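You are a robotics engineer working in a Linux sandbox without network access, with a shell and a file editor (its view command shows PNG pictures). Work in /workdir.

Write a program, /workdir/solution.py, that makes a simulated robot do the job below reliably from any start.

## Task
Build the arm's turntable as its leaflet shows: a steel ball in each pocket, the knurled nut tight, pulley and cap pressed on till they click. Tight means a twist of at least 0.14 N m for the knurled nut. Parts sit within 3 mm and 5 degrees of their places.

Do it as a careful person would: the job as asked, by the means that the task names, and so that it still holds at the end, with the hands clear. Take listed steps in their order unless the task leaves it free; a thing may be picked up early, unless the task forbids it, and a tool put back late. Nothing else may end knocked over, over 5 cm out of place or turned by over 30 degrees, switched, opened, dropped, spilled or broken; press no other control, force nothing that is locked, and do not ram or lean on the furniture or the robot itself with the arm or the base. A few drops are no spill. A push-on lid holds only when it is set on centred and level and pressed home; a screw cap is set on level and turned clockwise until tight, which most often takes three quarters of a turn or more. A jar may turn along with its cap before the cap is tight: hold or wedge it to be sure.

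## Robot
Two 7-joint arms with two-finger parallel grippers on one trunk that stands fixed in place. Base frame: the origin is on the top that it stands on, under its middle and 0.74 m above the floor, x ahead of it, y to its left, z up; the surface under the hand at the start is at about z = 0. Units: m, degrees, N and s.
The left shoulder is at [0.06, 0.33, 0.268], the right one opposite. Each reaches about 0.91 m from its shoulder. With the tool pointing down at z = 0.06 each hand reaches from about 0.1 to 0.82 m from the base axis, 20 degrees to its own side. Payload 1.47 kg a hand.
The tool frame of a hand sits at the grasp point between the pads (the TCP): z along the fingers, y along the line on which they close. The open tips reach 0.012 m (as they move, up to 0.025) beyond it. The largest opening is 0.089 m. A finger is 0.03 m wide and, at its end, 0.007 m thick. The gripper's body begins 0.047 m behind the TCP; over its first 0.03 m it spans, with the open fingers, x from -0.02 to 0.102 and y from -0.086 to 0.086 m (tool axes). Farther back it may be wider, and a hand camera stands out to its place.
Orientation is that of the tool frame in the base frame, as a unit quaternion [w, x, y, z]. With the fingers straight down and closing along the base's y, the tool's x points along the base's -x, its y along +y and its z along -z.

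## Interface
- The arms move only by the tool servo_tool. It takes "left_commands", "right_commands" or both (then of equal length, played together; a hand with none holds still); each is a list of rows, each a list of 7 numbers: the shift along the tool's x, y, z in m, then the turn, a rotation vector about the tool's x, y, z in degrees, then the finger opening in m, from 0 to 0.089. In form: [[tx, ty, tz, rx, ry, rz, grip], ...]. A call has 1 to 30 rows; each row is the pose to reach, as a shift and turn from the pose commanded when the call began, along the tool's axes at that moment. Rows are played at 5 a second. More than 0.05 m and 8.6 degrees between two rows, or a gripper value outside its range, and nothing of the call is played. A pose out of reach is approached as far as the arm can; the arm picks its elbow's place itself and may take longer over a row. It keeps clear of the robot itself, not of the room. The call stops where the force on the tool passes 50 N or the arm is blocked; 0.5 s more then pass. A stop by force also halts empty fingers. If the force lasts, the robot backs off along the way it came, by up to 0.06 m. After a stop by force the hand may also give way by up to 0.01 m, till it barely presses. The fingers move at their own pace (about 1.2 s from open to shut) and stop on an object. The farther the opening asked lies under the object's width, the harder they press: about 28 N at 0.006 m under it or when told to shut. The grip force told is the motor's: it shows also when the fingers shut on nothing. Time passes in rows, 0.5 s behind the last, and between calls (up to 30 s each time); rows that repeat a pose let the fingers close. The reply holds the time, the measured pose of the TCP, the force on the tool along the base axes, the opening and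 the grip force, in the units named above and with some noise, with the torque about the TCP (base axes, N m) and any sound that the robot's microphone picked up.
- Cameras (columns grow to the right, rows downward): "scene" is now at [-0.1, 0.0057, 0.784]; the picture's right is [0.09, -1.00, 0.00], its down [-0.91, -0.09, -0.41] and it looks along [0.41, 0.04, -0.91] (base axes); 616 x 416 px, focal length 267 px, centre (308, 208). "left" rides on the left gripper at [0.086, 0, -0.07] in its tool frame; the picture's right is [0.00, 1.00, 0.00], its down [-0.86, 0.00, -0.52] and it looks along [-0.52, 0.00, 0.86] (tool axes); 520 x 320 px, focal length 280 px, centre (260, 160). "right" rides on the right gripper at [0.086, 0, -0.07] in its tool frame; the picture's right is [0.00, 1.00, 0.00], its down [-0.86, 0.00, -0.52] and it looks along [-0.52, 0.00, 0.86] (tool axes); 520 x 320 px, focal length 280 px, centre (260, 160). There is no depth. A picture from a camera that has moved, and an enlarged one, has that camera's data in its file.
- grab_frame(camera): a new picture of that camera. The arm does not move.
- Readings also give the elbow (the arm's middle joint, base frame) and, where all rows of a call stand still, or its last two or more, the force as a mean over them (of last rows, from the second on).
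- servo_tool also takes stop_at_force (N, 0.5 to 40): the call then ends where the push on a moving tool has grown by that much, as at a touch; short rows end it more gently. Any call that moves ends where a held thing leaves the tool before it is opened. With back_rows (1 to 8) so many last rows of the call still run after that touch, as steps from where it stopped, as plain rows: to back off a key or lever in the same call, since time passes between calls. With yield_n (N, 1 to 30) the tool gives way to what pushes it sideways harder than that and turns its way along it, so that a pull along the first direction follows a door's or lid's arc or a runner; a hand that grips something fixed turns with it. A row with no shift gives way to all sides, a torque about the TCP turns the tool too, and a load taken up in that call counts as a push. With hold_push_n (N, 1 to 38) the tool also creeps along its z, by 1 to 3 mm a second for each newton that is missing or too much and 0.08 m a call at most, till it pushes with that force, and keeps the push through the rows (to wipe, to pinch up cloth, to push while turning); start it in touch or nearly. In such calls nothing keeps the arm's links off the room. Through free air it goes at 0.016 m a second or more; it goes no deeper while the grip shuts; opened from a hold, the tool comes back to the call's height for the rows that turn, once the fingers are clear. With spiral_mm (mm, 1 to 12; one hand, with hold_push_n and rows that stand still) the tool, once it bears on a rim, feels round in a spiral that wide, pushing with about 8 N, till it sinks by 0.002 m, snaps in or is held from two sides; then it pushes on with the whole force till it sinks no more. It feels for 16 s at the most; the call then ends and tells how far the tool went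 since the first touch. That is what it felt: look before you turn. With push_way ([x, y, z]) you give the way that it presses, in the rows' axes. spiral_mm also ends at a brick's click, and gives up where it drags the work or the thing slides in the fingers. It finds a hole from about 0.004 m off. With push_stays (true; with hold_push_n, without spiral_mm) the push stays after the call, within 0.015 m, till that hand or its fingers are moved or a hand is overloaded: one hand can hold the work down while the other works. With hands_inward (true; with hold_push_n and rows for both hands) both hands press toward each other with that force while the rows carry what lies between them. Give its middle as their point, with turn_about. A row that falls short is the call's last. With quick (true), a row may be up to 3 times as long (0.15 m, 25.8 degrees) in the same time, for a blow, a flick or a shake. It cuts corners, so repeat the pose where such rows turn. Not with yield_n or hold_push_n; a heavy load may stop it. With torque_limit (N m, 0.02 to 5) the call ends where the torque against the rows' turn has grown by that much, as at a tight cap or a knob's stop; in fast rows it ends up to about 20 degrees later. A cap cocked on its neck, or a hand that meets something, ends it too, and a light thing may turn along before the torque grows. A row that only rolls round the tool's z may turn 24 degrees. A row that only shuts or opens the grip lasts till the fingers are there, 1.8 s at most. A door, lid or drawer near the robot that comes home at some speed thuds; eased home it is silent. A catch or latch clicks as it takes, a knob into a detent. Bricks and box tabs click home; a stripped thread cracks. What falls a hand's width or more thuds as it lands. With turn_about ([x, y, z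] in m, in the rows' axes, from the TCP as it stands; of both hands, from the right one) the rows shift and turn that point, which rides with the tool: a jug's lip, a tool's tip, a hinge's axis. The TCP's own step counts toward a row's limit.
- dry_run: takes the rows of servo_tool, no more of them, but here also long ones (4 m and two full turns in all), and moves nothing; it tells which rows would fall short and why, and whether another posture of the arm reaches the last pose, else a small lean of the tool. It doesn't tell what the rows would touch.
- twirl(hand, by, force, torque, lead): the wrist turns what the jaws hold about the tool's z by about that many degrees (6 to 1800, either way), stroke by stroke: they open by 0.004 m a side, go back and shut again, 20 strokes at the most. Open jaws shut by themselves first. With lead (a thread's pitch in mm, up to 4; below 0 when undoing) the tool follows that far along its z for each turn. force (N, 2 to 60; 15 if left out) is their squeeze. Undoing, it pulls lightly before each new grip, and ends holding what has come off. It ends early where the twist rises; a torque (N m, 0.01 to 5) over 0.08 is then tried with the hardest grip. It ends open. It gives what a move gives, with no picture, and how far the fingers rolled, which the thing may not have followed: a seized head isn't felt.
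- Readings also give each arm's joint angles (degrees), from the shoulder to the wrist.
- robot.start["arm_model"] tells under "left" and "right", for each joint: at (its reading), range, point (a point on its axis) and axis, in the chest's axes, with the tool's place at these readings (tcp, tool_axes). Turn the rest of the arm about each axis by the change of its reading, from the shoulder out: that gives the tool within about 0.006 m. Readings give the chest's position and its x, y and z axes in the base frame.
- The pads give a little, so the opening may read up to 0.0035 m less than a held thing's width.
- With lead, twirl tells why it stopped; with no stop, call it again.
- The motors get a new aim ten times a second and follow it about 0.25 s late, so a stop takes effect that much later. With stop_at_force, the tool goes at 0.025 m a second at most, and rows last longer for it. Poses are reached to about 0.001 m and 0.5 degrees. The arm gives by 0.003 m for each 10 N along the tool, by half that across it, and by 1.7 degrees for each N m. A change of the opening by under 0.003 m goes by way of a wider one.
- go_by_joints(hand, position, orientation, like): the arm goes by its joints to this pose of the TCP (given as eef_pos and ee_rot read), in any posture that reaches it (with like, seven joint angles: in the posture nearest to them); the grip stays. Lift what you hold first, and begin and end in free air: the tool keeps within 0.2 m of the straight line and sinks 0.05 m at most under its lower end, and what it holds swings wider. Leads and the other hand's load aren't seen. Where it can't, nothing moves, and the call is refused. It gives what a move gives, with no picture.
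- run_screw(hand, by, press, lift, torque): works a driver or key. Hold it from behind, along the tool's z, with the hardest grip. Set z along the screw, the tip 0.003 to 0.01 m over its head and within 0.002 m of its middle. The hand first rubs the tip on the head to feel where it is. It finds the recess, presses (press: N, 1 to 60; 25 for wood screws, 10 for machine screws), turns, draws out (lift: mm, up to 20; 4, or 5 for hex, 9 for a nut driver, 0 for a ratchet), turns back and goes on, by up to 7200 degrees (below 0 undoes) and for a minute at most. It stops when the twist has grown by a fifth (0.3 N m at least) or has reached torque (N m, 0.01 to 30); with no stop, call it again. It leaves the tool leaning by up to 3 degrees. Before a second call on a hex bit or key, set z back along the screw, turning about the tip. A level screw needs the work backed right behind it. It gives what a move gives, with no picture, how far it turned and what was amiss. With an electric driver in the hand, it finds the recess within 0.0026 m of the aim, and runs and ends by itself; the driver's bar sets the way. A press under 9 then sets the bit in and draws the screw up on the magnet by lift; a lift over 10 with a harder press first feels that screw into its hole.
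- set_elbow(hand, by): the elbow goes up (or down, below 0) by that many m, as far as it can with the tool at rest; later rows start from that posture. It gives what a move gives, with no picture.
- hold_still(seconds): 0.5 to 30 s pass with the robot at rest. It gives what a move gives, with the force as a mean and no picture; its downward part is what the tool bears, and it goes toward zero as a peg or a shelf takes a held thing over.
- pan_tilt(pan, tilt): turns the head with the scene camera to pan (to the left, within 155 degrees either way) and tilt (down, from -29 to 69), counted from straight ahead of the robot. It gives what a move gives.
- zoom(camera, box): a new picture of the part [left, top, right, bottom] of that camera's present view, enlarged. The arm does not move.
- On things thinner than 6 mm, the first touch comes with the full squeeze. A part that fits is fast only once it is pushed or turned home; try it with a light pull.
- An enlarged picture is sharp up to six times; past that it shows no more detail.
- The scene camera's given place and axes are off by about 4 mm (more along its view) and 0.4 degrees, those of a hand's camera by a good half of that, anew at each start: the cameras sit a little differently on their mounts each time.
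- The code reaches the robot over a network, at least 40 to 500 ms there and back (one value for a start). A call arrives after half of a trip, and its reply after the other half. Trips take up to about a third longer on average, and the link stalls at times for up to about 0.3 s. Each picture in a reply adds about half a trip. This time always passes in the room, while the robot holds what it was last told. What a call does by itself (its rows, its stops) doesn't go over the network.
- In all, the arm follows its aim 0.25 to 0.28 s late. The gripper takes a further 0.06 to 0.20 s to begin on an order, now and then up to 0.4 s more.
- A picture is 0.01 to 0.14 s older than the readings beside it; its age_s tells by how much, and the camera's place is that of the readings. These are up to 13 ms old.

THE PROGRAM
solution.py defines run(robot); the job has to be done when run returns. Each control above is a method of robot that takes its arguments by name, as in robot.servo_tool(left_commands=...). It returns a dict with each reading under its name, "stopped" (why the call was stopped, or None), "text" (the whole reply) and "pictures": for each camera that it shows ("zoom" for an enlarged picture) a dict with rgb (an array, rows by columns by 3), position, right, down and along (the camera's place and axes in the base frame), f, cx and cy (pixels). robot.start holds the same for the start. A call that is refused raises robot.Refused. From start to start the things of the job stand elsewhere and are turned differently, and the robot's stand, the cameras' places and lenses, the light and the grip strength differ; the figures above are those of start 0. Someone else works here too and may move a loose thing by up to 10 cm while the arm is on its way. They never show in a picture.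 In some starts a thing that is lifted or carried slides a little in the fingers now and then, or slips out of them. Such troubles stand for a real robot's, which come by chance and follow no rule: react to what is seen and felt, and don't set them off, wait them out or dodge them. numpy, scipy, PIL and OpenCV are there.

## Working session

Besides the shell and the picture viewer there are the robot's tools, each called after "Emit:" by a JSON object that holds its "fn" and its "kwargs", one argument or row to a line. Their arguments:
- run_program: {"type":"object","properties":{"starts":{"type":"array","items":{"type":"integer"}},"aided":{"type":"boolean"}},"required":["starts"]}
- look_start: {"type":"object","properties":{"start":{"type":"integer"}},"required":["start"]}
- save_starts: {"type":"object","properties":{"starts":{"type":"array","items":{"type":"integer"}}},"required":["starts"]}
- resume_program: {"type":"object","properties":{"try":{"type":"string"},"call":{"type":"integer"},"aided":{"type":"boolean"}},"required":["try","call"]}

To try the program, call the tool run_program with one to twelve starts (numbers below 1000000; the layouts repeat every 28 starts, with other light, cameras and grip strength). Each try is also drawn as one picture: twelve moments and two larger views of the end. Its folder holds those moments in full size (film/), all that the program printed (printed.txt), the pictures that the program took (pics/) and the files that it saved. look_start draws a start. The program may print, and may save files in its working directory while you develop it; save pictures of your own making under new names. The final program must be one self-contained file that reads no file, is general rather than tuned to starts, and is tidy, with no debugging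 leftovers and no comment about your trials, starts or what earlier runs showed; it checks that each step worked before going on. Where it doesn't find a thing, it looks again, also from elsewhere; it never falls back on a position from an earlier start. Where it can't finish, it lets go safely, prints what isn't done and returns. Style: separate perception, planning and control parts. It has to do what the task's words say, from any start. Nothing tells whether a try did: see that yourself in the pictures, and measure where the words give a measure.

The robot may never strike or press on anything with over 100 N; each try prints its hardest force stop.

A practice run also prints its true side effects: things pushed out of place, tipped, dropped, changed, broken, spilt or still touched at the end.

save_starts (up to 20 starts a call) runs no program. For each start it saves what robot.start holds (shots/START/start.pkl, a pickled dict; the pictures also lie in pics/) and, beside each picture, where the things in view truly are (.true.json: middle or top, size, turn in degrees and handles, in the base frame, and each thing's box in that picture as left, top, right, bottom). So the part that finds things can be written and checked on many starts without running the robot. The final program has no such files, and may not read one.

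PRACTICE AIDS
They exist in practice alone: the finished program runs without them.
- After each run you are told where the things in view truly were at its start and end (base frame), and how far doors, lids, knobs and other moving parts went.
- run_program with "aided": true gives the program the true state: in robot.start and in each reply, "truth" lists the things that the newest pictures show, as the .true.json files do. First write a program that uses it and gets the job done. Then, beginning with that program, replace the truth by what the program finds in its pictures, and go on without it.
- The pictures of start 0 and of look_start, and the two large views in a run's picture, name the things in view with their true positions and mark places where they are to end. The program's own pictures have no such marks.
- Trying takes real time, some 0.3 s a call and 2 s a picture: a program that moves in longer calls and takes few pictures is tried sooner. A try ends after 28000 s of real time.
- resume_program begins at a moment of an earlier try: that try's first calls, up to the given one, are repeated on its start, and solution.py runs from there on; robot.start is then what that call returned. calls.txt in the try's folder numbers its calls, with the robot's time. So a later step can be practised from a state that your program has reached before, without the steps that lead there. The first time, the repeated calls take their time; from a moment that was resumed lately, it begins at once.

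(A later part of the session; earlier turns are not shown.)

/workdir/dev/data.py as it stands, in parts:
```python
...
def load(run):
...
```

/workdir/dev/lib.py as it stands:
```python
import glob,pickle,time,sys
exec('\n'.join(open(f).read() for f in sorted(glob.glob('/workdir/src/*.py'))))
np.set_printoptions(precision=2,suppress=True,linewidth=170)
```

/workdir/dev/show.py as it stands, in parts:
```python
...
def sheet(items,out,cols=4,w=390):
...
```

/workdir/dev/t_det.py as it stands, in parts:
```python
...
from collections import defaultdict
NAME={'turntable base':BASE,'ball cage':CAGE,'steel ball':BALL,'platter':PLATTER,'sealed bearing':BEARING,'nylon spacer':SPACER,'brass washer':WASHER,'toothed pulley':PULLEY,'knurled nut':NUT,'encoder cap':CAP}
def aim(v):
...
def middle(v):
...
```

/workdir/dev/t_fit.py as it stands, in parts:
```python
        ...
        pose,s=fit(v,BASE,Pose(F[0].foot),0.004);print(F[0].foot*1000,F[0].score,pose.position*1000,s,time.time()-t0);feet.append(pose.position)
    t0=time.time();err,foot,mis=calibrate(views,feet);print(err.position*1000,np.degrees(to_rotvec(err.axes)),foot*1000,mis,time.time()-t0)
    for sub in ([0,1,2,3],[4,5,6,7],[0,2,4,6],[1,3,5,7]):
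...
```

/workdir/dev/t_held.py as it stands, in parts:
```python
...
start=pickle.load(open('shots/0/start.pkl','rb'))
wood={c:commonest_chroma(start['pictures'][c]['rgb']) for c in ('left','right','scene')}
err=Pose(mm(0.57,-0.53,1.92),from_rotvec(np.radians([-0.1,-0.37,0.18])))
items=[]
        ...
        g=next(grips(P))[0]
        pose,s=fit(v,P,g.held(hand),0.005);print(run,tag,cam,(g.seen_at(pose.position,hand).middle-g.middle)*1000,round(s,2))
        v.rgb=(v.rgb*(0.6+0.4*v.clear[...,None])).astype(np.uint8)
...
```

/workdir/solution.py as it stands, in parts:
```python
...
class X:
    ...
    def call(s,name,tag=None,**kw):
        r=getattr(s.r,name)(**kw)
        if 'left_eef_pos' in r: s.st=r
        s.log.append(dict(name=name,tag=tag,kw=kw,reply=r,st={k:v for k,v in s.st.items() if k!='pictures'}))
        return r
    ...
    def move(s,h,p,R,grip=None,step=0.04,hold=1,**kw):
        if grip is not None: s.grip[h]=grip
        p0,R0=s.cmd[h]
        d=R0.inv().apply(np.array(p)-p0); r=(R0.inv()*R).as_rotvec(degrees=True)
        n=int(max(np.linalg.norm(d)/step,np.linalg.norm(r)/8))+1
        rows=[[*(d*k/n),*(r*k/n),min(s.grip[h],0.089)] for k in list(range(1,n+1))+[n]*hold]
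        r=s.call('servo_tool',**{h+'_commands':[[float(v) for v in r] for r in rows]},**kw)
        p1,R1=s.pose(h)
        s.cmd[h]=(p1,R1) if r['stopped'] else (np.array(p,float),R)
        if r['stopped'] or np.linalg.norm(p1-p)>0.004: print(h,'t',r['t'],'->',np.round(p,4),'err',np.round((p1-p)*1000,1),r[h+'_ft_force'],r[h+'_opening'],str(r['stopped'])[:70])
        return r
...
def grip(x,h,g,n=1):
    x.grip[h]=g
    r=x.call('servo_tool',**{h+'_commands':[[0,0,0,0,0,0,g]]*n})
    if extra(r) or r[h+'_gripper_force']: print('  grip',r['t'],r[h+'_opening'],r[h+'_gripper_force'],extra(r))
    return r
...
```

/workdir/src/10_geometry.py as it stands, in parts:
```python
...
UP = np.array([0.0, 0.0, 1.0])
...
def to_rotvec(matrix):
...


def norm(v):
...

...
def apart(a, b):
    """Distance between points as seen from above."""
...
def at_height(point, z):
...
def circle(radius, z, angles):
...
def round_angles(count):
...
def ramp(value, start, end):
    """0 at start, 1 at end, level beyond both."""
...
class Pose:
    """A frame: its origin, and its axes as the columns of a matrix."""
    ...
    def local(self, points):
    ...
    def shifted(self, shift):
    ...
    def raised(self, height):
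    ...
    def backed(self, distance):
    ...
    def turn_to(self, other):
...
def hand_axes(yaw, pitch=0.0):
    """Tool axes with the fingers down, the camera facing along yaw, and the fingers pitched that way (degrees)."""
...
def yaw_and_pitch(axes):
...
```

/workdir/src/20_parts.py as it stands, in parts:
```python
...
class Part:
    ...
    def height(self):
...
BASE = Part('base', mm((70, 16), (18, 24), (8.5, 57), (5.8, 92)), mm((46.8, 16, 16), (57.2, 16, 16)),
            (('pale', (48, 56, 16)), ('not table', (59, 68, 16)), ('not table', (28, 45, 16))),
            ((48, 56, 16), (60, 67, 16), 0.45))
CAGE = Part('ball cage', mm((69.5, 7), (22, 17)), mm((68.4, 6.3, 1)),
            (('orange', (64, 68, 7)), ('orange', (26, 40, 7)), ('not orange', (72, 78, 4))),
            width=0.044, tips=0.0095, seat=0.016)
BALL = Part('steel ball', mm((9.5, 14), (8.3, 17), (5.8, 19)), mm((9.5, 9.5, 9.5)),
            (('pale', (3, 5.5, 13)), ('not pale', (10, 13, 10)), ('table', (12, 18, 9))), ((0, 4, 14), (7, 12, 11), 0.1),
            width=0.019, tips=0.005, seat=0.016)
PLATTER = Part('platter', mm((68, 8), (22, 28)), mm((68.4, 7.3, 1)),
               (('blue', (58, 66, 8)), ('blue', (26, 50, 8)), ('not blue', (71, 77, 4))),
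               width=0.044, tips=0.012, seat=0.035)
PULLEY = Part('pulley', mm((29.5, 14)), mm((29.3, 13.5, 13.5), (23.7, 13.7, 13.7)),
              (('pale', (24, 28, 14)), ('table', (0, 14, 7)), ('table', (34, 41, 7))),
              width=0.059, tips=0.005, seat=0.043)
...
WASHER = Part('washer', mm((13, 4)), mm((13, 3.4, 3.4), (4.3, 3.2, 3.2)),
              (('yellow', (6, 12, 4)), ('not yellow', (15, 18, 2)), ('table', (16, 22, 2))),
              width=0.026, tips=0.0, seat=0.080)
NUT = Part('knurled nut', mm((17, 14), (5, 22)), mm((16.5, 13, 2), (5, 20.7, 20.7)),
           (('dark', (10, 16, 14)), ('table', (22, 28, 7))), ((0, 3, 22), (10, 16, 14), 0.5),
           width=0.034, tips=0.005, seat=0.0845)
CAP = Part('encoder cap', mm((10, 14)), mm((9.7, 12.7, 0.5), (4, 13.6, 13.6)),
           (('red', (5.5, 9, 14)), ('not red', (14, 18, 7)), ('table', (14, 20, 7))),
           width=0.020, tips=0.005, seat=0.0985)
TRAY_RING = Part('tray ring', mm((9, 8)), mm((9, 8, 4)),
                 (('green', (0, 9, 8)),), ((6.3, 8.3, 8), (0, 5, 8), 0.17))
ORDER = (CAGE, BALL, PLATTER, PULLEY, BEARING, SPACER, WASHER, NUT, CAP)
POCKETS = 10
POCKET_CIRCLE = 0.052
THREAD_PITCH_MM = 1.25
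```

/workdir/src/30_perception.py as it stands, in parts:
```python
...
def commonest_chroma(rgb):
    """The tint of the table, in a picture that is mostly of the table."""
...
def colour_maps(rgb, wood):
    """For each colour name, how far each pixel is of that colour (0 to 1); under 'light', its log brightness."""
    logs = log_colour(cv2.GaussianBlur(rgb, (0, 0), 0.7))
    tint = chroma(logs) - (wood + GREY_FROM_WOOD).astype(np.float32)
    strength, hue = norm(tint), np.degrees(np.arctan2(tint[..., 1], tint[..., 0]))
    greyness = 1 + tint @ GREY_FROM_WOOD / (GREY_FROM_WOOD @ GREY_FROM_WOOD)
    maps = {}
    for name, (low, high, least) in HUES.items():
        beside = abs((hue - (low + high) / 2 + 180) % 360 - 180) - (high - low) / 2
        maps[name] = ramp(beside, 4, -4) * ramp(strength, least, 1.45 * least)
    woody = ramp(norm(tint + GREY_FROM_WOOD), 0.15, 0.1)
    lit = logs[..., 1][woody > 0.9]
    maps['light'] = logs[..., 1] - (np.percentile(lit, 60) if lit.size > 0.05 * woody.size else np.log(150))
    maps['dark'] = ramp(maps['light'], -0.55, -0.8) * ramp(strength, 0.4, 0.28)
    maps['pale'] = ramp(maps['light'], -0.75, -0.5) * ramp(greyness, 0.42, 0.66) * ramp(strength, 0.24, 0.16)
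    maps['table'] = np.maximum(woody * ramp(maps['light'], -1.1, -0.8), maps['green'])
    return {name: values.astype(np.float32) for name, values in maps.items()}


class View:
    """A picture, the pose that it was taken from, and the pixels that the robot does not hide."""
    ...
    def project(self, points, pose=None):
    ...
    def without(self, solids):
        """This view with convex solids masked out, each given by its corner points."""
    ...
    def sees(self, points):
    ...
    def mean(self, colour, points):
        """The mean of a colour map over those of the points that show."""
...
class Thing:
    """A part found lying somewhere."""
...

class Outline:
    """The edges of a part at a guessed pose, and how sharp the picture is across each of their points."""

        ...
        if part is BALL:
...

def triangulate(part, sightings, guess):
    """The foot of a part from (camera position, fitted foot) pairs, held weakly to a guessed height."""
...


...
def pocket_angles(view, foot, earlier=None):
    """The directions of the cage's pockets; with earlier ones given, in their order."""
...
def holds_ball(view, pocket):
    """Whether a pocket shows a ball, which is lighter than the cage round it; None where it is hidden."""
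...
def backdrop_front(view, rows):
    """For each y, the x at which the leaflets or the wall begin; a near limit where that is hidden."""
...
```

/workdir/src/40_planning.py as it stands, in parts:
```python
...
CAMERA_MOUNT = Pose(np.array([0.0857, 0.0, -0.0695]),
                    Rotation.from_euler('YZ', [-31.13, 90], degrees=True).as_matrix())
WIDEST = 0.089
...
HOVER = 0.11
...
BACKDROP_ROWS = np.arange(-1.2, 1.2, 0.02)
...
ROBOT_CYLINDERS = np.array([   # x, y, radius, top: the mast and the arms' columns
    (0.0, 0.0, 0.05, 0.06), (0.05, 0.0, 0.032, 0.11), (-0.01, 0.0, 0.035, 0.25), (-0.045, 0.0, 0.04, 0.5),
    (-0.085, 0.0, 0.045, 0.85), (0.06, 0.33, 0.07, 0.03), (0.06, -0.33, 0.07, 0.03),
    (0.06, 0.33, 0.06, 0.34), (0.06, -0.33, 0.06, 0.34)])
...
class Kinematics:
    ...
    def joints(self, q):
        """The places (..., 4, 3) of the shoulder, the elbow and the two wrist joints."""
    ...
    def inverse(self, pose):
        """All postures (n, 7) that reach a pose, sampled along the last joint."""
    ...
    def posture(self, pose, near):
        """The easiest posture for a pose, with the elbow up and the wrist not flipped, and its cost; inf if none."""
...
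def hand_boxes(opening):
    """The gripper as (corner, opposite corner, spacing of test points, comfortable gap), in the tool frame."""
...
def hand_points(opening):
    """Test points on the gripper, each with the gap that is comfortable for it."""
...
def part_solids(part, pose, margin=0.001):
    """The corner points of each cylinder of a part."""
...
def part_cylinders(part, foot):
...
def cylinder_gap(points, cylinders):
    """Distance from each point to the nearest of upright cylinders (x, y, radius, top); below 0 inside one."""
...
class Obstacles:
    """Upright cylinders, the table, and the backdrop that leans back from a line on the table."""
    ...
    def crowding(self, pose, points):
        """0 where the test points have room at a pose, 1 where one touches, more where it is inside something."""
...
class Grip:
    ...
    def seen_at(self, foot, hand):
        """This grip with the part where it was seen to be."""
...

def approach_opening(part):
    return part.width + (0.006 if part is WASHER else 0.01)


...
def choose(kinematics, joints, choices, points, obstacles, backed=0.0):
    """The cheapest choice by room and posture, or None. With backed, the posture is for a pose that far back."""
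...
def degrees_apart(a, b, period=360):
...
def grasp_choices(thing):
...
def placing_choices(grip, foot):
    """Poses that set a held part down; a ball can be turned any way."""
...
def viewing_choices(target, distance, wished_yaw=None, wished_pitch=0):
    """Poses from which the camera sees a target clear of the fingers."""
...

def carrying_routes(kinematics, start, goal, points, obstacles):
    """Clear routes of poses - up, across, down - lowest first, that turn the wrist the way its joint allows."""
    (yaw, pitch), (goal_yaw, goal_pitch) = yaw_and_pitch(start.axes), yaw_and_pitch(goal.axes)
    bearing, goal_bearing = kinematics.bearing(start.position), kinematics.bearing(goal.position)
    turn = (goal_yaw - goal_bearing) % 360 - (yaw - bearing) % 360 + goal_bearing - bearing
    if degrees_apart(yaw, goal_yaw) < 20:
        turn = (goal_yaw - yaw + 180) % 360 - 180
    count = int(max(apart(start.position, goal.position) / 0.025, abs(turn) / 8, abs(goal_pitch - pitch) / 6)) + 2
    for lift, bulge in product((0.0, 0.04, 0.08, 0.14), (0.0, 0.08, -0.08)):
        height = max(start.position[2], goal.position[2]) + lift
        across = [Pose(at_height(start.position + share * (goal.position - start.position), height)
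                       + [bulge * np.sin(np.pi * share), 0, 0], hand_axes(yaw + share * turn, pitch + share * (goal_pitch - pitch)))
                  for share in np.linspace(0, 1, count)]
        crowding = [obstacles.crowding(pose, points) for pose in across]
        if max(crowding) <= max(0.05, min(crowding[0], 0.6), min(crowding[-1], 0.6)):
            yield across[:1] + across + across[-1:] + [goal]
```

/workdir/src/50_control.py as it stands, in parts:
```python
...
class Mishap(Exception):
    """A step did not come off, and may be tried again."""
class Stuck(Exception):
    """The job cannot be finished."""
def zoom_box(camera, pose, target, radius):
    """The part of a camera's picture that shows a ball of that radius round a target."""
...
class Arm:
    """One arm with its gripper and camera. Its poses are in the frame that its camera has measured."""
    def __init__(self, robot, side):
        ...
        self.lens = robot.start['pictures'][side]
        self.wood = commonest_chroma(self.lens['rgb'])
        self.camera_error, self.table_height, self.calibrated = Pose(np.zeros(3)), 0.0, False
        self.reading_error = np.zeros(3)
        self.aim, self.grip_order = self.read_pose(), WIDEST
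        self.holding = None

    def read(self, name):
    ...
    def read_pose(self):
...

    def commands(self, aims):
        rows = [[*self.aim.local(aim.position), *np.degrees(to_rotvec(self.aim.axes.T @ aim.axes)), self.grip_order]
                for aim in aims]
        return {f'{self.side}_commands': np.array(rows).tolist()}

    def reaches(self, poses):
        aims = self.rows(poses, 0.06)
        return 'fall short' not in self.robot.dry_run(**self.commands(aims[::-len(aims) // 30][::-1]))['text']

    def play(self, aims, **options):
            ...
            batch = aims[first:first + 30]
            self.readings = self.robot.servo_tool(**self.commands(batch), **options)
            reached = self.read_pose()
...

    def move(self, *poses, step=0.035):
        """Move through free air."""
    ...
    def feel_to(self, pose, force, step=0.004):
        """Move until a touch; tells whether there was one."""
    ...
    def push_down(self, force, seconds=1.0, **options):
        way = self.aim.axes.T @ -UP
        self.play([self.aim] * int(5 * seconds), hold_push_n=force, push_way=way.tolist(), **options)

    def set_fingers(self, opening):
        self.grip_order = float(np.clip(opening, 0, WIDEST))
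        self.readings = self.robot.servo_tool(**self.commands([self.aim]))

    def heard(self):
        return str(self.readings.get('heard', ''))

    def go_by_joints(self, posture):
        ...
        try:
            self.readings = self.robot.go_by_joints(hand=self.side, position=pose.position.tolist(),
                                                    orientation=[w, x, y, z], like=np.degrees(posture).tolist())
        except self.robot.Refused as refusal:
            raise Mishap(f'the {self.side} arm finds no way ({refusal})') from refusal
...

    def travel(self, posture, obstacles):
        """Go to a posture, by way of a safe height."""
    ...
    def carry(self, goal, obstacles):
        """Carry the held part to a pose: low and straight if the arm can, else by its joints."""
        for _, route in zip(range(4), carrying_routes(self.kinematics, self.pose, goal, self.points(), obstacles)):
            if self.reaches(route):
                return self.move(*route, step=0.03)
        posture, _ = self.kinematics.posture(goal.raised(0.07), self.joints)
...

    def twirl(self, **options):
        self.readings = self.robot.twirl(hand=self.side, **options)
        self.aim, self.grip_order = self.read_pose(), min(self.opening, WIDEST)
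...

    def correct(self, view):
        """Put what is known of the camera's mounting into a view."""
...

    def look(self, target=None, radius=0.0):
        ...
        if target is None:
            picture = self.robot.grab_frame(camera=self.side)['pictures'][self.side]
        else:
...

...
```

```bash
cd /workdir
python3 - <<'E'
p='src/30_perception.py';s=open(p).read()
s=s.replace("""    maps['table'] = np.maximum(woody * ramp(maps['light'], -1.1, -0.8), maps['green'])
""","""    maps['wood'] = woody * ramp(maps['light'], -1.1, -0.8)
    maps['table'] = np.maximum(maps['wood'], maps['green'])
""")
open(p,'w').write(s)

p='src/40_planning.py';s=open(p).read()
i=s.index('def carrying_routes')
s=s[:i]+'''def carrying_routes(kinematics, start, goal, points, obstacles):
    """Clear routes of poses, as low as may be, that turn the wrist the way its joint allows."""
    (yaw, pitch), (goal_yaw, goal_pitch) = yaw_and_pitch(start.axes), yaw_and_pitch(goal.axes)
    bearing, goal_bearing = kinematics.bearing(start.position), kinematics.bearing(goal.position)
    turn = (goal_yaw - goal_bearing) % 360 - (yaw - bearing) % 360 + goal_bearing - bearing
    if degrees_apart(yaw, goal_yaw) < 20:
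        turn = (goal_yaw - yaw + 180) % 360 - 180
    count = int(max(apart(start.position, goal.position) / 0.02, abs(turn) / 8, abs(goal_pitch - pitch) / 6)) + 2
    bearable = np.clip(max(obstacles.crowding(end, points) for end in (start, goal)), 0.05, 0.6)
    lowest = min(start.position[2], goal.position[2])
    for bulge, lift in product((0.0, 0.08, -0.08), (0.0, 0.08)):
        line = [Pose(at_height(start.position + share * (goal.position - start.position), 0)
                     + [bulge * np.sin(np.pi * share), 0, 0], hand_axes(yaw + share * turn, pitch + share * (goal_pitch - pitch)))
                for share in np.linspace(0, 1, count)]
        heights = [next((z for z in np.arange(lowest + lift, 0.3, 0.012) if obstacles.crowding(pose.raised(z), points) <= bearable),
                        np.inf) for pose in line]
        if max(heights) < np.inf:
            heights = ndimage.maximum_filter1d(heights, 3)
            yield [pose.raised(z) for pose, z in zip(line, heights)] + [goal]


class Bench:
    """What is known of the table: the loose parts, the backdrop, and the turntable with what is on it."""

    def __init__(self, middle):
        self.turntable, self.mounted = middle, []
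        self.pockets, self.filled = None, np.zeros(POCKETS, bool)
        self.things, self.leads = [], []
        self.front = np.full(len(BACKDROP_ROWS), 0.55)
        self.looks = []

    def seat(self, part):
        return self.turntable + part.seat * UP

    def pocket(self, index):
        return self.turntable + circle(POCKET_CIRCLE, BALL.seat, self.pockets[index])

    def landmark(self):
        """The large part by which the turntable is best seen."""
        return next((part for part in (PLATTER, CAGE) if part in self.mounted), BASE)

    def assembled(self):
        balls = [Thing(BALL, self.pocket(index), 1.0) for index in np.flatnonzero(self.filled)]
        return [Thing(part, self.seat(part), 1.0) for part in self.mounted if part is not BALL] + balls

    def obstacles(self, but=None, turntable=True):
        things = [thing for thing in self.things if thing is not but] + (self.assembled() if turntable else [])
        cylinders = [cylinder for thing in things for cylinder in part_cylinders(thing.part, thing.foot)]
        return Obstacles(np.array([*ROBOT_CYLINDERS, *cylinders]), self.front)

    def fixed_solids(self):
        """The corner points of what hides loose parts: the turntable, the mast and the columns."""
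        solids = [solid for thing in self.assembled() for solid in part_solids(thing.part, Pose(thing.foot), 0.003)]
        return solids + [[x, y, 0] + circle(radius, np.array([[0], [min(top, 0.3)]]), round_angles(16)).reshape(-1, 3)
                         for x, y, radius, top in ROBOT_CYLINDERS]

    def note(self, view, centre, half, close):
        """Take in the loose parts that a view shows. A close view also overrules what was seen before."""
        view = view.without(self.fixed_solids())
        parts = [part for part in ORDER if part not in self.mounted] + [TRAY_RING]
        found = detect(view, at_height(centre, 0), half, parts)
        for thing in found:
            if thing.part is not TRAY_RING and on_tray(view, thing):
                thing.foot = along_sight(view, thing.foot + thing.part.height * UP, TRAY_TOP) - thing.part.height * UP
        unmatched = list(self.things)
        for thing in found:
            same = [old for old in unmatched if apart(old.foot, thing.foot) < thing.part.radius + 0.005
                    and (old.part is thing.part or not (close or TRAY_RING in (old.part, thing.part)))]
            if not same:
                self.things.append(thing)
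                continue
            old = min(same, key=lambda old: apart(old.foot, thing.foot))
            unmatched.remove(old)
            if close:
                old.foot, old.score = thing.foot, thing.score
        for old in unmatched if close else []:
            rim = old.foot + circle(old.part.radius + 0.008, 0, round_angles(12))
            if np.all(abs(old.foot - centre)[:2] < half - 0.005) and view.sees(rim).mean() > 0.7:
                self.things.remove(old)
        self.looks.append((view.sees(self.cells()) & np.all(abs(self.cells() - centre)[:, :2] < half, 1)) * (1 + close))

    def lose(self, thing):
        """Strike off a thing that is not where it was thought to be, and remember to look round there."""
        if thing in self.things:
            self.things.remove(thing)
        self.leads.append(at_height(thing.foot, 0))

    def candidates(self, part):
        """The things of a kind, the likeliest and least troublesome first."""
        def doubt(thing):
            return 4 * ramp(thing.score, 0.9, 0.5) + apart(thing.foot, self.turntable) + 0.5 * len(thing.failed_yaws)
        return sorted((thing for thing in self.things if thing.part is part), key=doubt)

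    def cells(self, spacing=0.05):
        """A grid over the work area."""
        return np.array([(x, self.turntable[1] + y, 0.0)
                         for x, y in product(np.arange(0.05, 0.61, spacing), np.arange(-0.45, 0.46, spacing))])

    def least_seen(self):
        """The middle of the patch of the work area that has been looked at least."""
        cells = self.cells()
        unseen = 0.3 ** sum(self.looks, np.zeros(len(cells))) * (cylinder_gap(cells, ROBOT_CYLINDERS) > 0.01)
        unseen *= (apart(cells, self.turntable) > 0.08) * (cells[:, 0] < np.interp(cells[:, 1], BACKDROP_ROWS, self.front))
        unseen *= ramp(apart(cells, self.turntable), 0.7, 0.3)
        return cells[np.argmax((apart(cells[:, None], cells) < 0.13) @ unseen)]

    def free_spots(self, view, part):
        """The places where a view shows bare table for a part and the fingers."""
        cylinders = self.obstacles().cylinders
        patch = circle((part.radius + 0.012) * np.array([[0.3], [0.65], [1]]), 0, round_angles(20)).reshape(-1, 3)
        return [spot for spot in self.cells(0.025) if cylinder_gap(spot, cylinders) > part.radius + 0.025
                and view.sees(spot + patch).all() and view.mean('wood', spot + patch) > 0.93]
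'''
open(p,'w').write(s)

p='src/30_perception.py';s=open(p).read()
s=s.replace('''class Outline:''','''def on_tray(view, thing):
    return view.mean('green', thing.foot + circle(thing.part.radius + 0.006, TRAY_TOP, round_angles(24))) > 0.5


def along_sight(view, point, rise):
    """The point that looks the same in a view, but lies higher."""
    sight = view.pose.position - point
    return point + rise * sight / sight[2]


class Outline:''')
open(p,'w').write(s)

p='src/20_parts.py';s=open(p).read()
s=s.replace("THREAD_PITCH_MM = 1.25","THREAD_PITCH_MM = 1.25\nTRAY_TOP = 0.004")
open(p,'w').write(s)

p='src/50_control.py';s=open(p).read()
s=s.replace("""        self.wood = commonest_chroma(self.lens['rgb'])
        self.camera_error, self.table_height, self.calibrated = Pose(np.zeros(3)), 0.0, False
        self.reading_error = np.zeros(3)
        self.aim, self.grip_order = self.read_pose(), WIDEST
        self.holding = None
""","""        self.wood = None
        self.camera_error, self.frame_error, self.reading_error = Pose(np.zeros(3)), np.zeros(3), np.zeros(3)
        self.aim, self.grip_order = self.read_pose(), WIDEST
        self.holding, self.parked, self.sounds = None, False, ''

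    def call(self, control, **arguments):
        self.readings = getattr(self.robot, control)(**arguments)
        self.sounds += str(self.readings.get('heard') or '')
        self.parked = False
""")
s=s.replace("self.readings = self.robot.servo_tool(**self.commands(batch), **options)","self.call('servo_tool', **self.commands(batch), **options)")
s=s.replace("""        self.readings = self.robot.servo_tool(**self.commands([self.aim]))

    def heard(self):
        return str(self.readings.get('heard', ''))
""","""        self.call('servo_tool', **self.commands([self.aim]))

    def grips(self, part):
        return -0.0045 < self.opening - part.width < 0.003
""")
s=s.replace("""            self.readings = self.robot.go_by_joints(hand=self.side, position=pose.position.tolist(),
                                                    orientation=[w, x, y, z], like=np.degrees(posture).tolist())
""","""            self.call('go_by_joints', hand=self.side, position=pose.position.tolist(), orientation=[w, x, y, z],
                      like=np.degrees(posture).tolist())
""")
s=s.replace("self.readings = self.robot.twirl(hand=self.side, **options)","self.call('twirl', hand=self.side, **options)")
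s=s.replace("""        for _, route in zip(range(4), carrying_routes(self.kinematics, self.pose, goal, self.points(), obstacles)):
            if self.reaches(route):
                return self.move(*route, step=0.03)""","""        for route in carrying_routes(self.kinematics, self.pose, goal, self.points(), obstacles):
            if self.reaches(route):
                return self.move(*route, step=0.03)""")
i=s.index('    def correct(self, view)')
s=s[:i]+'''    def choose(self, choices, points, obstacles, backed=0.0):
        return choose(self.kinematics, self.joints, choices, points, obstacles, backed)

    def look(self, target=None, radius=0.0):
        """A view from the hand, enlarged on a target if one is given, with the fingers masked out."""
        if target is None or self.wood is None:
            picture = self.robot.grab_frame(camera=self.side)['pictures'][self.side]
            self.wood = commonest_chroma(picture['rgb']) if self.wood is None else self.wood
        if target is not None:
            box = zoom_box(self.lens, self.pose @ CAMERA_MOUNT, target, radius)
            picture = self.robot.zoom(camera=self.side, box=box)['pictures']['zoom']
        view = View(picture, self.wood)
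        view.pose = (view.told @ self.camera_error).shifted(-self.frame_error)
        hand = (view.told @ CAMERA_MOUNT.inverse()).shifted(-self.frame_error)
        self.reading_error = self.read('eef_pos') - hand.position
        fingers = [hand.place(list(product(*zip(low, high)))) for low, high, *_ in hand_boxes(self.opening)[:-2]]
        return view.without(fingers)

    def held_solids(self):
        return part_solids(self.holding.part, self.holding.held(self.pose), 0.003) if self.holding else []

    def solids(self):
        """The corner points of the arm's links, its gripper and its load."""
        places = [at_height(self.kinematics.shoulder, 0), *self.kinematics.joints(self.joints), self.pose.position]
        cube = 0.055 * np.array(list(product((-1, 1), repeat=3)))
        return [np.vstack([a + cube, b + cube]) for a, b in zip(places, places[1:])] + self.held_solids()


class Head:
    """The scene camera, which starts out aimed at the work."""

    def __init__(self, robot, arms):
        self.robot, self.arms, self.lens = robot, arms, robot.start['pictures']['scene']
        rows, columns = self.lens['rgb'].shape[:2]
        self.wood = commonest_chroma(self.lens['rgb'][rows // 4:3 * rows // 4, columns // 4:3 * columns // 4])
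        self.pose, self.frame_error = View(self.lens, self.wood).pose, np.zeros(3)

    def aim(self):
        return self.pose.position - self.pose.axes[:, 2] * self.pose.position[2] / self.pose.axes[2, 2]

    def look(self, target, radius):
        box = zoom_box(self.lens, self.pose, target, radius)
        view = View(self.robot.zoom(camera='scene', box=box)['pictures']['zoom'], self.wood)
        view.pose = view.told.shifted(-self.frame_error)
        return view.without([solid for arm in self.arms for solid in arm.solids()])
'''
open(p,'w').write(s)
E
cat > src/60_job.py <<'E'


# ---------------------------------------------------------------- the job

PARKING = ((0.30, 0.47, 60), (0.08, 0.70, 150))     # x, y and yaw of the left hand; mirrored for the right
CALIBRATION_VIEWS = ((60, 0, 0.21), (120, 15, 0.33), (180, -15, 0.22), (240, 0, 0.33), (300, 15, 0.21))
GOOD_FIT = 0.45
SQUEEZE = 0.007
BALL_RELEASE = 0.0085
NUT_TORQUE = 0.2


class Scout:
    """Moves the cameras about to find the turntable and the parts."""

    def __init__(self, robot):
        self.arms = [Arm(robot, side) for side in ('left', 'right')]
        self.head = Head(robot, self.arms)
        self.bench = Bench(self.head.aim())

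    def park(self, arm):
        if arm.parked:
            return
        mirror = np.sign(arm.kinematics.shoulder[1])
        poses = [Pose(np.array([x, mirror * y, 0.35]), hand_axes(mirror * yaw)) for x, y, yaw in PARKING]
        pose = next((pose for pose in poses if apart(pose.position, self.bench.turntable) > 0.33), poses[-1])
        arm.travel(arm.kinematics.posture(pose, arm.joints)[0], self.bench.obstacles())
        arm.parked = True

    def make_way_for(self, arm):
        for other in self.arms:
            if other is not arm:
                self.park(other)

    def view_from_above(self, target, distance, arms=None, **wishes):
        """Bring a hand's camera to face a target; tells which hand."""
        obstacles = self.bench.obstacles()
        offers = [(arm, arm.choose(viewing_choices(target, distance, **wishes), arm.points(), obstacles))
                  for arm in arms or self.arms]
        offers = [(arm, choice) for arm, choice in offers if choice and choice.crowding < 0.7]
        if not offers:
            raise Mishap('no hand can look there')
        arm, choice = min(offers, key=lambda offer: offer[1].cost + 0.7 * offer[0].parked)
        self.make_way_for(arm)
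        arm.travel(choice.posture, obstacles)
        return arm

    def get_bearings(self):
        """Find the base and the backdrop, true up the cameras on the base, and take stock of the parts."""
        bench = self.bench
        self.make_way_for(None)
        view = self.head.look(bench.turntable, 0.6)
        bench.front = backdrop_front(view, BACKDROP_ROWS)
        seen = sorted(detect(view, bench.turntable, 0.5, [BASE]), key=lambda thing: -thing.score)
        if seen:
            bench.turntable = seen[0].foot
        else:
            self.sweep_for_turntable()
        bench.mounted.append(BASE)
        for arm in sorted(self.arms, key=lambda arm: apart(arm.kinematics.shoulder, bench.turntable)):
            self.calibrate(arm)
        if seen and apart(seen[0].foot, bench.turntable) < 0.02:
            self.head.frame_error = seen[0].foot - bench.turntable
        self.survey()

    def sweep_for_turntable(self):
        bench, part = self.bench, self.bench.landmark()
        for place in sorted(bench.cells(0.18), key=lambda place: apart(place, bench.turntable)):
            try:
                arm = self.view_from_above(place, 0.4, [arm for arm in self.arms if arm.holding])
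            except Mishap:
                continue
            seen = detect(arm.look().without(arm.held_solids()), place + part.seat * UP, 0.2, [part])
            if seen:
                bench.turntable = at_height(max(seen, key=lambda thing: thing.score).foot, 0)
                return
        raise Stuck('the turntable is nowhere to be seen')

    def sight_turntable(self, arm, reach=0.005):
        """A view of the turntable and the foot that it shows; Mishap, with its new place noted, if it has moved."""
        bench, part = self.bench, self.bench.landmark()
        view = arm.look(bench.seat(part), 0.08).without(arm.held_solids())
        pose, support = fit(view, part, Pose(bench.seat(part)), reach)
        if support > GOOD_FIT:
            return view, at_height(pose.position, 0)
        seen = detect(arm.look().without(arm.held_solids()), bench.seat(part), 0.14, [part])
        if seen:
            bench.turntable = at_height(max(seen, key=lambda thing: thing.score).foot, 0)
        else:
            self.sweep_for_turntable()
        raise Mishap('the turntable was not where it had been')

    def calibrate(self, arm):
        """Measure how the camera sits on the hand, and the base's place, from views all round the base."""
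        for _ in range(3):
            sightings = []
            for turn, pitch, distance in CALIBRATION_VIEWS:
                yaw = arm.kinematics.bearing(self.bench.turntable) + turn
                try:
                    self.view_from_above(self.bench.turntable, distance, [arm], wished_yaw=yaw, wished_pitch=pitch)
                    sightings.append(self.sight_turntable(arm, 0.014))
                except Mishap as mishap:
                    print(f'{arm.side} camera: {mishap}')
            if len(sightings) < 3:
                return
            error, foot, misfit = calibrate(*zip(*sightings))
            if misfit < 0.6:
                if not any(other.frame_error.any() for other in self.arms) or apart(foot, self.bench.turntable) > 0.004:
                    self.bench.turntable = at_height(foot, 0)
                arm.camera_error, arm.frame_error = error, foot - self.bench.turntable
                return

    def survey(self):
        """Look over the work area with the scene camera, piece by piece."""
        self.make_way_for(None)
        for x, y in product((0.17, 0.47), (-0.3, 0.0, 0.3)):
            centre = np.array([x, self.bench.turntable[1] + y, 0.0])
            self.bench.note(self.head.look(centre, 0.19), centre, 0.16, close=False)

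    def find(self, part):
        """A thing of that kind. If none is known: look where one was lost, then from the head, then all over."""
        bench = self.bench
        for look in range(40):
            if bench.leads and look == 0 and part is not BALL or not bench.candidates(part):
                self.look_again(look)
            else:
                return bench.candidates(part)[0]
        raise Stuck(f'no {part.name} is to be seen')

    def look_again(self, count):
        bench = self.bench
        if not bench.leads and count % 12 == 1:
            return self.survey()
        place = bench.leads.pop() if bench.leads else bench.least_seen()
        try:
            arm = self.view_from_above(place, 0.33, wished_yaw=100 * count if count > 12 else None, wished_pitch=-15)
        except Mishap:
            return bench.looks.append(2 * (apart(bench.cells(), place) < 0.1))
        return bench.note(arm.look(place, 0.16), place, 0.15, close=True)


class Builder(Scout):
    """Fetches the parts and fits them."""

    def plan_grasp(self, arm, thing):
        points = hand_points(approach_opening(thing.part))
        return arm.choose(grasp_choices(thing), points, self.bench.obstacles(but=thing), backed=HOVER)

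    def plan_placing(self, arm, grip, foot):
        points = hand_points(grip.part.width + 0.006)
        return arm.choose(placing_choices(grip, foot), points, self.bench.obstacles(turntable=grip.part is BALL))

    def best_arm(self, thing):
        """The arm that can best take a thing, and if possible also fit it."""
        costs = {}
        for arm in self.arms:
            grasp = self.plan_grasp(arm, thing)
            if grasp:
                placing = self.plan_placing(arm, grasp.grip, self.bench.turntable + 0.1 * UP)
                costs[arm] = grasp.cost + (placing.cost if placing else 8) + 0.7 * arm.parked
        if not costs:
            thing.failed_yaws.append(0)
            raise Mishap('it lies out of reach')
        return min(costs, key=costs.get)

    def sight(self, arm, thing, view, reach):
        """The camera's place, and the foot of a thing as it shows from there."""
        pose, support = fit(view, thing.part, Pose(thing.foot), reach)
        if support < GOOD_FIT:
            self.bench.lose(thing)
            raise Mishap('it was not where it had been seen')
        thing.foot = pose.position
        return view.pose.position, pose.position

    def approach(self, arm, thing):
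        """Bring the open fingers close over a thing, looking twice on the way; tells the grasp."""
        bench, part = self.bench, thing.part
        arm.travel(self.plan_grasp(arm, thing).posture, bench.obstacles())
        arm.set_fingers(approach_opening(part))
        view = arm.look(thing.foot, part.radius + 0.05)
        bench.note(view, thing.foot, 0.065, close=True)
        if thing not in bench.things:
            bench.lose(thing)
            raise Mishap('it was not where it had been seen')
        sightings = [self.sight(arm, thing, view, 0.004)]
        for _ in range(3):
            choice = self.plan_grasp(arm, thing)
            if choice is None or choice.crowding > 1.3:
                thing.failed_yaws.append(choice.yaw if choice else 0)
                raise Mishap('the fingers have no room round it')
            if arm.pose.turn_to(choice.pose) > 3:
                arm.travel(choice.posture, bench.obstacles())
            arm.move(choice.pose.backed(0.04))
            planned = thing.foot
            sightings.append(self.sight(arm, thing, arm.look(thing.foot, part.radius + 0.012), 0.007))
            rise = resting_height(part, triangulate(part, sightings, thing.foot)[2]) - thing.foot[2]
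            thing.foot = along_line(sightings[-1][0], thing.foot + part.height / 2 * UP, rise) - part.height / 2 * UP
            if norm(thing.foot - planned) < 0.0025:
                break
        return replace(choice, pose=choice.grip.hand(thing.foot, choice.yaw))

    def pick_up(self, arm, thing):
        part = thing.part
        self.make_way_for(arm)
        grasp = self.approach(arm, thing)
        thing.failed_yaws.append(grasp.yaw)
        goal = grasp.pose.raised(-0.0015 if part is WASHER else 0)
        if not arm.reaches([goal]):
            raise Mishap('the hand cannot come down on it that way')
        arm.feel_to(goal, 3)
        if norm(arm.pose.position - grasp.pose.position) > 0.003:
            raise Mishap('the fingers met something on the way down')
        arm.set_fingers(part.width - SQUEEZE)
        if not arm.grips(part):
            raise Mishap('the fingers did not close on it')
        grip = grasp.grip.seen_at(thing.foot, arm.pose)
        arm.holding = replace(grip, middle=grip.middle * [1, 0, 1])
        self.bench.things.remove(thing)
        self.origin = thing.foot
        if part is not BALL:
            arm.holding = self.inspect_grip(arm) or arm.holding
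        arm.move(arm.pose.raised(0.035), step=0.012)

    def inspect_grip(self, arm):
        """The grip as the hand's camera shows it, or None if the part does not show as it should."""
        part, held = arm.holding.part, arm.holding.held(arm.pose)
        view = arm.look(held.place(part.height / 2 * UP), part.radius + 0.006)
        pose, support = fit(view, part, arm.holding.held(arm.pose), 0.005)
        return arm.holding.seen_at(pose.position, arm.pose) if support > GOOD_FIT else None

    def release(self, arm, rise):
        arm.set_fingers(arm.holding.part.width + 0.007)
        arm.holding = None
        arm.move(arm.pose.raised(rise), step=0.02)

    def set_down(self, arm):
        """Put the held part on the table, where an upright hand can take it to the turntable."""
        bench, part = self.bench, arm.holding.part
        shoulder = min((other.kinematics.shoulder for other in self.arms), key=lambda point: apart(point, bench.turntable))
        spots = bench.free_spots(self.head.look(bench.turntable, 0.4), part)
        spots.sort(key=lambda spot: apart(spot, arm.pose.position) + 3 * max(0, abs(apart(spot, shoulder) - 0.4) - 0.15))
        for spot in spots[:40:4] + [self.origin]:
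            choice = self.plan_placing(arm, arm.holding, spot)
            if choice and choice.crowding < 0.6:
                arm.carry(choice.pose.raised(0.035), bench.obstacles())
                arm.feel_to(choice.pose.raised(-0.002), 3)
                bench.things.append(Thing(part, spot, 1.0))
                return self.release(arm, 0.05)
        raise Stuck(f'there is no room to set the {part.name} down')

    def check_hold(self, arm):
        if not arm.grips(arm.holding.part):
            raise Mishap('it slipped out of the fingers')

    def follow_turntable(self, arm):
        """Look at the turntable and take in how far it has crept."""
        view, foot = self.sight_turntable(arm)
        exact = self.bench.landmark() is BASE or apart(foot, self.bench.turntable) > 0.0012
        self.bench.turntable = foot if exact else (foot + self.bench.turntable) / 2
        return view

    def count_balls(self, view):
        bench = self.bench
        bench.pockets = pocket_angles(view, bench.turntable, bench.pockets)
        for index in range(POCKETS):
            seen = holds_ball(view, bench.pocket(index))
            bench.filled[index] = bench.filled[index] if seen is None else seen

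    def plan_pocket(self, arm):
        """The empty pocket that the held ball is best put in, and the pose for that."""
        offers = [(index, self.plan_placing(arm, arm.holding, self.bench.pocket(index) + BALL_RELEASE * UP))
                  for index in np.flatnonzero(~self.bench.filled)]
        offers = [(index, choice) for index, choice in offers if choice and choice.crowding < 1]
        if not offers:
            raise Mishap('the hand reaches no empty pocket')
        return min(offers, key=lambda offer: offer[1].cost)

    def fit_ball(self, arm):
        bench = self.bench
        for _ in range(3):
            index, choice = self.plan_pocket(arm)
            arm.carry(choice.pose.raised(0.05), bench.obstacles())
            self.check_hold(arm)
            self.count_balls(self.follow_turntable(arm))
            goal = choice.grip.hand(bench.pocket(index) + BALL_RELEASE * UP, choice.yaw)
            if not bench.filled[index] and norm(goal.position - choice.pose.position) < 0.008:
                break
        else:
            raise Mishap('no empty pocket was found')
        arm.move(goal.raised(0.02))
        if arm.feel_to(goal, 3) and norm(arm.pose.position - goal.position) > 0.003:
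            raise Mishap('the hand met something over the pocket')
        self.check_hold(arm)
        self.release(arm, 0.085)
        bench.filled[index] = True
        if bench.filled.all():
            self.count_balls(self.follow_turntable(arm))
        if bench.filled.all():
            bench.mounted.append(BALL)

    def bring_over_spindle(self, arm):
        """Hold the part just over the spindle; tells the yaw of the hand."""
        bench, part = self.bench, arm.holding.part
        choice = self.plan_placing(arm, arm.holding, bench.seat(part))
        if choice is None or choice.crowding > 1:
            raise Mishap('this hand cannot fit it')
        if part is NUT and norm(arm.holding.middle[:2]) + abs(arm.holding.pitch) > 0.0015:
            raise Mishap('it has to be gripped afresh, upright and centred')
        clear = (max(thing.foot[2] + thing.part.height for thing in bench.assembled()) + 0.014) * UP
        over = arm.holding.hand(bench.turntable + clear, choice.yaw)
        aside = over.axes[:, 1] * np.sign((arm.pose.position - over.position) @ over.axes[:, 1])
        arm.carry(over.shifted(0.14 * aside) if part in (CAGE, PLATTER) else over, bench.obstacles())
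        self.check_hold(arm)
        self.follow_turntable(arm)
        arm.move(arm.holding.hand(bench.turntable + clear, choice.yaw))
        grip = self.inspect_grip(arm)
        if grip is None or norm(grip.middle - arm.holding.middle) > 0.0012:
            raise Mishap('it slid in the fingers')
        return choice.yaw

    def lower(self, arm, yaw, height, force):
        """Lower the held part on the spindle towards a height, feeling for the way in if it catches."""
        for _ in range(4):
            hand = arm.holding.hand(self.bench.turntable + (height - 0.002) * UP, yaw)
            if arm.pose.position[2] - hand.position[2] > 0.001:
                arm.feel_to(hand, force)
            self.check_hold(arm)
            if arm.holding.held(arm.pose).position[2] < height + 0.003:
                return
            arm.push_down(force, spiral_mm=2)
        raise Mishap('it does not go down on the spindle')

    def press_home(self, arm):
        for force in (15, 25, 35):
            if 'snap' in arm.sounds or 'click' in arm.sounds:
                return
            arm.feel_to(arm.pose.raised(-0.012), force)
        raise Mishap('it did not click')

    def screw_on(self, arm):
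        """Turn the nut down the thread until the twist says that it is tight."""
        for _ in range(6):
            grip, arm.holding = arm.holding, None
            report = arm.twirl(by=720, lead=THREAD_PITCH_MM, torque=NUT_TORQUE)
            if 'nothing' in report:
                raise Mishap('the fingers lost it while turning')
            if 'twist' in report:
                return
        raise Mishap('it does not get tight')

    def check_seated(self, arm, part):
        seat = self.bench.seat(part)
        view = arm.look(seat + part.height / 2 * UP, part.radius + 0.012)
        pose, support = fit(view, part, Pose(seat), 0.004)
        if support < GOOD_FIT or apart(pose.position, seat) > 0.002:
            raise Mishap('it does not sit in its place')
        self.bench.mounted.append(part)
        if part is CAGE:
            self.count_balls(view)

    def fit_on_spindle(self, arm):
        part = arm.holding.part
        yaw = self.bring_over_spindle(arm)
        arm.sounds = ''
        if part is NUT:
            self.lower(arm, yaw, BASE.height - 0.002, 4)
            self.screw_on(arm)
            arm.move(arm.pose.raised(0.05), step=0.02)
        else:
            self.lower(arm, yaw, part.seat, 8)
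            if part in (PULLEY, CAP):
                self.press_home(arm)
            self.release(arm, max(0.05, 0.125 - part.seat))
        self.check_seated(arm, part)

    def recover(self):
        """After a mishap: hands clear and empty, and whatever they held accounted for."""
        for arm in self.arms:
            if arm.parked:
                continue
            if arm.holding and arm.grips(arm.holding.part):
                if apart(arm.pose.position, self.bench.turntable) < 0.08:
                    arm.move(Pose(at_height(arm.pose.position, max(arm.pose.position[2], 0.15)), arm.pose.axes), step=0.015)
                self.set_down(arm)
                continue
            if arm.holding:
                self.bench.leads.append(at_height(arm.pose.position, 0))
                arm.holding = None
            arm.set_fingers(min(arm.opening + 0.007, WIDEST))
            if arm.pose.position[2] < 0.125:
                arm.move(arm.pose.backed(0.05))

    def mount(self, part):
        mishaps = 0
        while part not in self.bench.mounted:
            try:
                self.recover() if mishaps else None
                thing = self.find(part)
                arm = self.best_arm(thing)
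                self.pick_up(arm, thing)
                self.fit_ball(arm) if part is BALL else self.fit_on_spindle(arm)
                mishaps = 0
            except Mishap as mishap:
                print(f'{part.name}: {mishap}')
                mishaps += 1
                if mishaps > 8:
                    raise Stuck(f'the {part.name} could not be fitted') from mishap


def run(robot):
    builder = Builder(robot)
    try:
        builder.get_bearings()
        for part in ORDER:
            builder.mount(part)
        builder.make_way_for(None)
    except (Stuck, Mishap, robot.Refused) as trouble:
        missing = ', '.join(part.name for part in ORDER if part not in builder.bench.mounted)
        print(f'Not done: {missing} ({trouble}).')
        return
    print('The turntable is built.')
E
python3 - <<'E'
p='/workdir/src/30_perception.py';s=open(p).read()
s=s.replace('''def along_sight(view, point, rise):
    """The point that looks the same in a view, but lies higher."""
    sight = view.pose.position - point
    return point + rise * sight / sight[2]
''','''def seen_higher(eye, thing, height):
    """The foot that a thing has if it looks the same from a camera, but stands at another height."""
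    sight = eye - thing.foot - thing.part.height * (0.5 if thing.part is BALL else 0.8) * UP
    return thing.foot + (height - thing.foot[2]) * sight / sight[2]


def resting_height(part, measured):
    """The likeliest height of a part's foot: only the washer lies anyhow on the tray's rings."""
    if measured < TRAY_TOP / 2:
        return 0.0
    return measured if part is WASHER or measured > 2 * TRAY_TOP else TRAY_TOP
''')
open(p,'w').write(s)
p='/workdir/src/40_planning.py';s=open(p).read()
s=s.replace("along_sight(view, thing.foot + thing.part.height * UP, TRAY_TOP) - thing.part.height * UP","seen_higher(view.pose.position, thing, TRAY_TOP)")
open(p,'w').write(s)
p='/workdir/src/60_job.py';s=open(p).read()
s=s.replace("""            rise = resting_height(part, triangulate(part, sightings, thing.foot)[2]) - thing.foot[2]
            thing.foot = along_line(sightings[-1][0], thing.foot + part.height / 2 * UP, rise) - part.height / 2 * UP
""","""            height = resting_height(part, triangulate(part, sightings, thing.foot)[2])
            thing.foot = seen_higher(sightings[-1][0], thing, height)
""")
open(p,'w').write(s)
E
cat > dev/trace.py <<'E'


# ======== dev tracer (not part of the final program)
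import pickle as _pk, time as _time, traceback as _tb, builtins as _bi, zlib as _zl
_LOG=open('trace.txt','w',buffering=1); _PICS=[]; _FITS=[]; _S=dict(t=0,n=0,truth=[],calls=0)
_NAMES={'base':'turntable base','bearing':'sealed bearing','spacer':'nylon spacer','washer':'brass washer','pulley':'toothed pulley'}
def _r(a,k=1000,n=1): return np.round(np.asarray(a,float)*k,n).tolist()
def _w(*a): _bi.print(f"[{_S['t']:.0f}s c{_S['calls']}]",*a,file=_LOG)
def print(*a): _w('PRINT',*a); _bi.print(f"[{_S['t']:.0f}]",*a)
def _truth(part,foot):
    T=[t for t in _S['truth'] if t['name']==_NAMES.get(part.name,part.name)]
    if not T: return ''
    t=min(T,key=lambda t:apart(t['centre'],foot))
    return f"err{_r(foot-at_height(t['centre'],t['foot_top_z'][0]))} z{t['foot_top_z'][0]} tilt{t['tilt']}"
class _Robot:
    def __init__(s,r): s._r=r; s.start=r.start; s.Refused=r.Refused
    def __getattr__(s,name):
        def f(**kw):
            _S['calls']+=1
            try: r=getattr(s._r,name)(**kw)
            except s.Refused as e: _w('REFUSED',name,e); raise
            _S['t']=r.get('t',_S['t'])
            if r.get('pictures') and name in('zoom','grab_frame'):
                p=dict(list(r['pictures'].values())[0]); p['shape']=p['rgb'].shape; p['rgb']=cv2.imencode('.png',np.ascontiguousarray(p['rgb'],np.uint8))[1].tobytes()
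                _S['truth']=r.get('truth',[]); _PICS.append(dict(cam=kw['camera'],pic=p,truth=_S['truth'],t=_S['t'])); _w('  pic',len(_PICS)-1,kw)
            elif name=='dry_run':
                if 'fall short' in r['text']: _w('  dry',r['text'][:260].replace('\n',' '))
            else:
                h=kw.get('hand') or ('left' if 'left_commands' in kw else 'right'); rows=kw.get(h+'_commands',[])
                w,x,y,z=r[h+'_ee_rot']; yp=yaw_and_pitch(Rotation.from_quat([x,y,z,w]).as_matrix())
                known=('t:','left_','right_','chest','head')
                extra=' '.join(l for l in r['text'].split('\n') if not l.startswith(known))
                _w(' ',name[:5],h[0],len(rows),{k:v for k,v in kw.items() if not k.endswith('commands') and k not in('position','orientation','like','hand','push_way')} or '',_r(r[h+'_eef_pos']),_r(yp,1,0),'F',r[h+'_ft_force'],'o',_r(r[h+'_opening']),r[h+'_gripper_force'],extra[:300])
            return r
        return f
_fit=fit
def fit(view,part,pose,reach):
    p,s=_fit(view,part,pose,reach)
    _w('  fit',part.name,'at',_r(p.position),'shift',_r(pose.local(p.position))[:2],'support',round(s,2),_truth(part,p.position))
    _FITS.append(dict(pic=len(_PICS)-1,part=part.name,pose=(p.position,p.axes),guess=pose.position,reach=reach,view=(view.pose.position,view.pose.axes),support=s,wood=_S.get('wood'),clear=np.packbits(view.clear>0.5)))
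    return p,s
_cm=colour_maps
def colour_maps(rgb,wood): _S['wood']=wood; return _cm(rgb,wood)
_detect=detect
def detect(view,centre,half,parts,**k):
    F=_detect(view,centre,half,parts,**k); _w('  detect',[(t.part.name.split()[-1],*_r(t.foot[:2],n=0),round(t.score,2)) for t in F])
    _PICS[-1].update(view=(view.pose.position,view.pose.axes),wood=_S.get('wood'),centre=centre,half=half,clear=np.packbits(view.clear>0.5)); return F
_cal=calibrate
def calibrate(v,f):
    e,foot,m=_cal(v,f); _w('  calibrate',_r(e.position),_r(np.degrees(to_rotvec(e.axes)),1,2),_r(foot),round(m,2),_truth(BASE,foot)); return e,foot,m
_tri=triangulate
def triangulate(p,s,g):
    f=_tri(p,s,g); _w('  triangulate',_r(f),_truth(p,f)); return f
def _wrap(cls,name,after=None):
    g=getattr(cls,name)
    def f(s,*a,**k):
        if not after: _w(name,*[getattr(x,'side',None) or getattr(getattr(x,'part',x),'name','') for x in a])
        r=g(s,*a,**k)
        if after: _w('  '+name,after(s,r,*a))
        return r
    setattr(cls,name,f)
for _n in 'park calibrate survey look_again pick_up set_down fit_ball fit_on_spindle recover check_seated lower'.split():
    if hasattr(Builder,_n): _wrap(Builder,_n)
_wrap(Builder,'plan_grasp',lambda s,c,arm,t:(arm.side,_r(t.foot),c and (int(c.yaw),c.grip.pitch,_r(c.grip.middle),round(float(c.cost),2),round(float(c.crowding),2))))
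_wrap(Builder,'inspect_grip',lambda s,g,arm:(g and _r(g.middle),'was',_r(arm.holding.middle)))
_wrap(Builder,'count_balls',lambda s,g,v:(round(float(np.degrees(s.bench.pockets[0])),1),''.join('o' if f else '.' for f in s.bench.filled)))
_run=run
def run(robot):
    t0=_time.time()
    try: _run(_Robot(robot))
    except Exception: _w(_tb.format_exc()); _bi.print(_tb.format_exc()[-700:])
    finally: _w('real',_time.time()-t0); _pk.dump(dict(pics=_PICS,fits=_FITS),open('log.pkl','wb'))
E
cat > dev/build.sh <<'E'
#!/bin/sh
cd /workdir; cat src/*.py > solution.py
for f in "$@"; do cat dev/$f.py >> solution.py; done
python3 -m py_compile solution.py && wc -l solution.py
E
chmod +x dev/build.sh; dev/build.sh trace; python3 -m pyflakes solution.py 2>&1 | head
cat > dev/t_back.py <<'E'
import sys; sys.path.insert(0,'dev')
from lib import *
from data import load
from show import sheet
from t_det import middle
it=[]
for run in sorted(glob.glob('runs/008_*')):
    pics,truth=load(run);sc=[p for t,c,p in pics if t=='scene'][0]
    st=pickle.load(open(f'shots/{run[14:]}/start.pkl','rb'))['pictures']['scene']['rgb']
    w=commonest_chroma(st[104:312,154:462]);w2=np.median([commonest_chroma(p['rgb']) for t,c,p in pics if t=='tile'],0)
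    v=View(sc,w);f=backdrop_front(v,BACKDROP_ROWS)
    print(run,w,w2,[(t.foot,round(t.score,2)) for t in detect(v,middle(v),0.5,[BASE])])
    im=sc['rgb'].copy()
    for p in v.project(np.stack([f,BACKDROP_ROWS,0*f],1)): cv2.circle(im,(int(p[0]),int(p[1])),1,(255,0,0),-1)
    it.append((run[5:],im[:300]))
sheet(it,'m.png',cols=3,w=520)
E
python3 dev/t_back.py
```

```text
1567 solution.py
python3.13: No module named pyflakes
runs/008_start1 [ 0.18 -0.33] [ 0.18 -0.34] []
runs/008_start10 [ 0.18 -0.34] [ 0.19 -0.35] [(array([ 0.31, -0.41,  0.  ]), 0.88)]
runs/008_start11 [ 0.19 -0.35] [ 0.19 -0.36] [(array([ 0.36, -0.44,  0.  ]), 0.95)]
runs/008_start3 [ 0.2  -0.32] [ 0.2  -0.33] [(array([ 0.19, -0.01,  0.  ]), 0.76)]
runs/008_start4 [ 0.12 -0.3 ] [ 0.12 -0.3 ] [(array([0.18, 0.01, 0.  ]), 0.98)]
runs/008_start6 [ 0.16 -0.34] [ 0.16 -0.34] [(array([ 0.25, -0.04,  0.  ]), 0.97)]
runs/008_start9 [ 0.2  -0.32] [ 0.2  -0.32] [(array([ 0.32, -0.02,  0.  ]), 0.6)]
```

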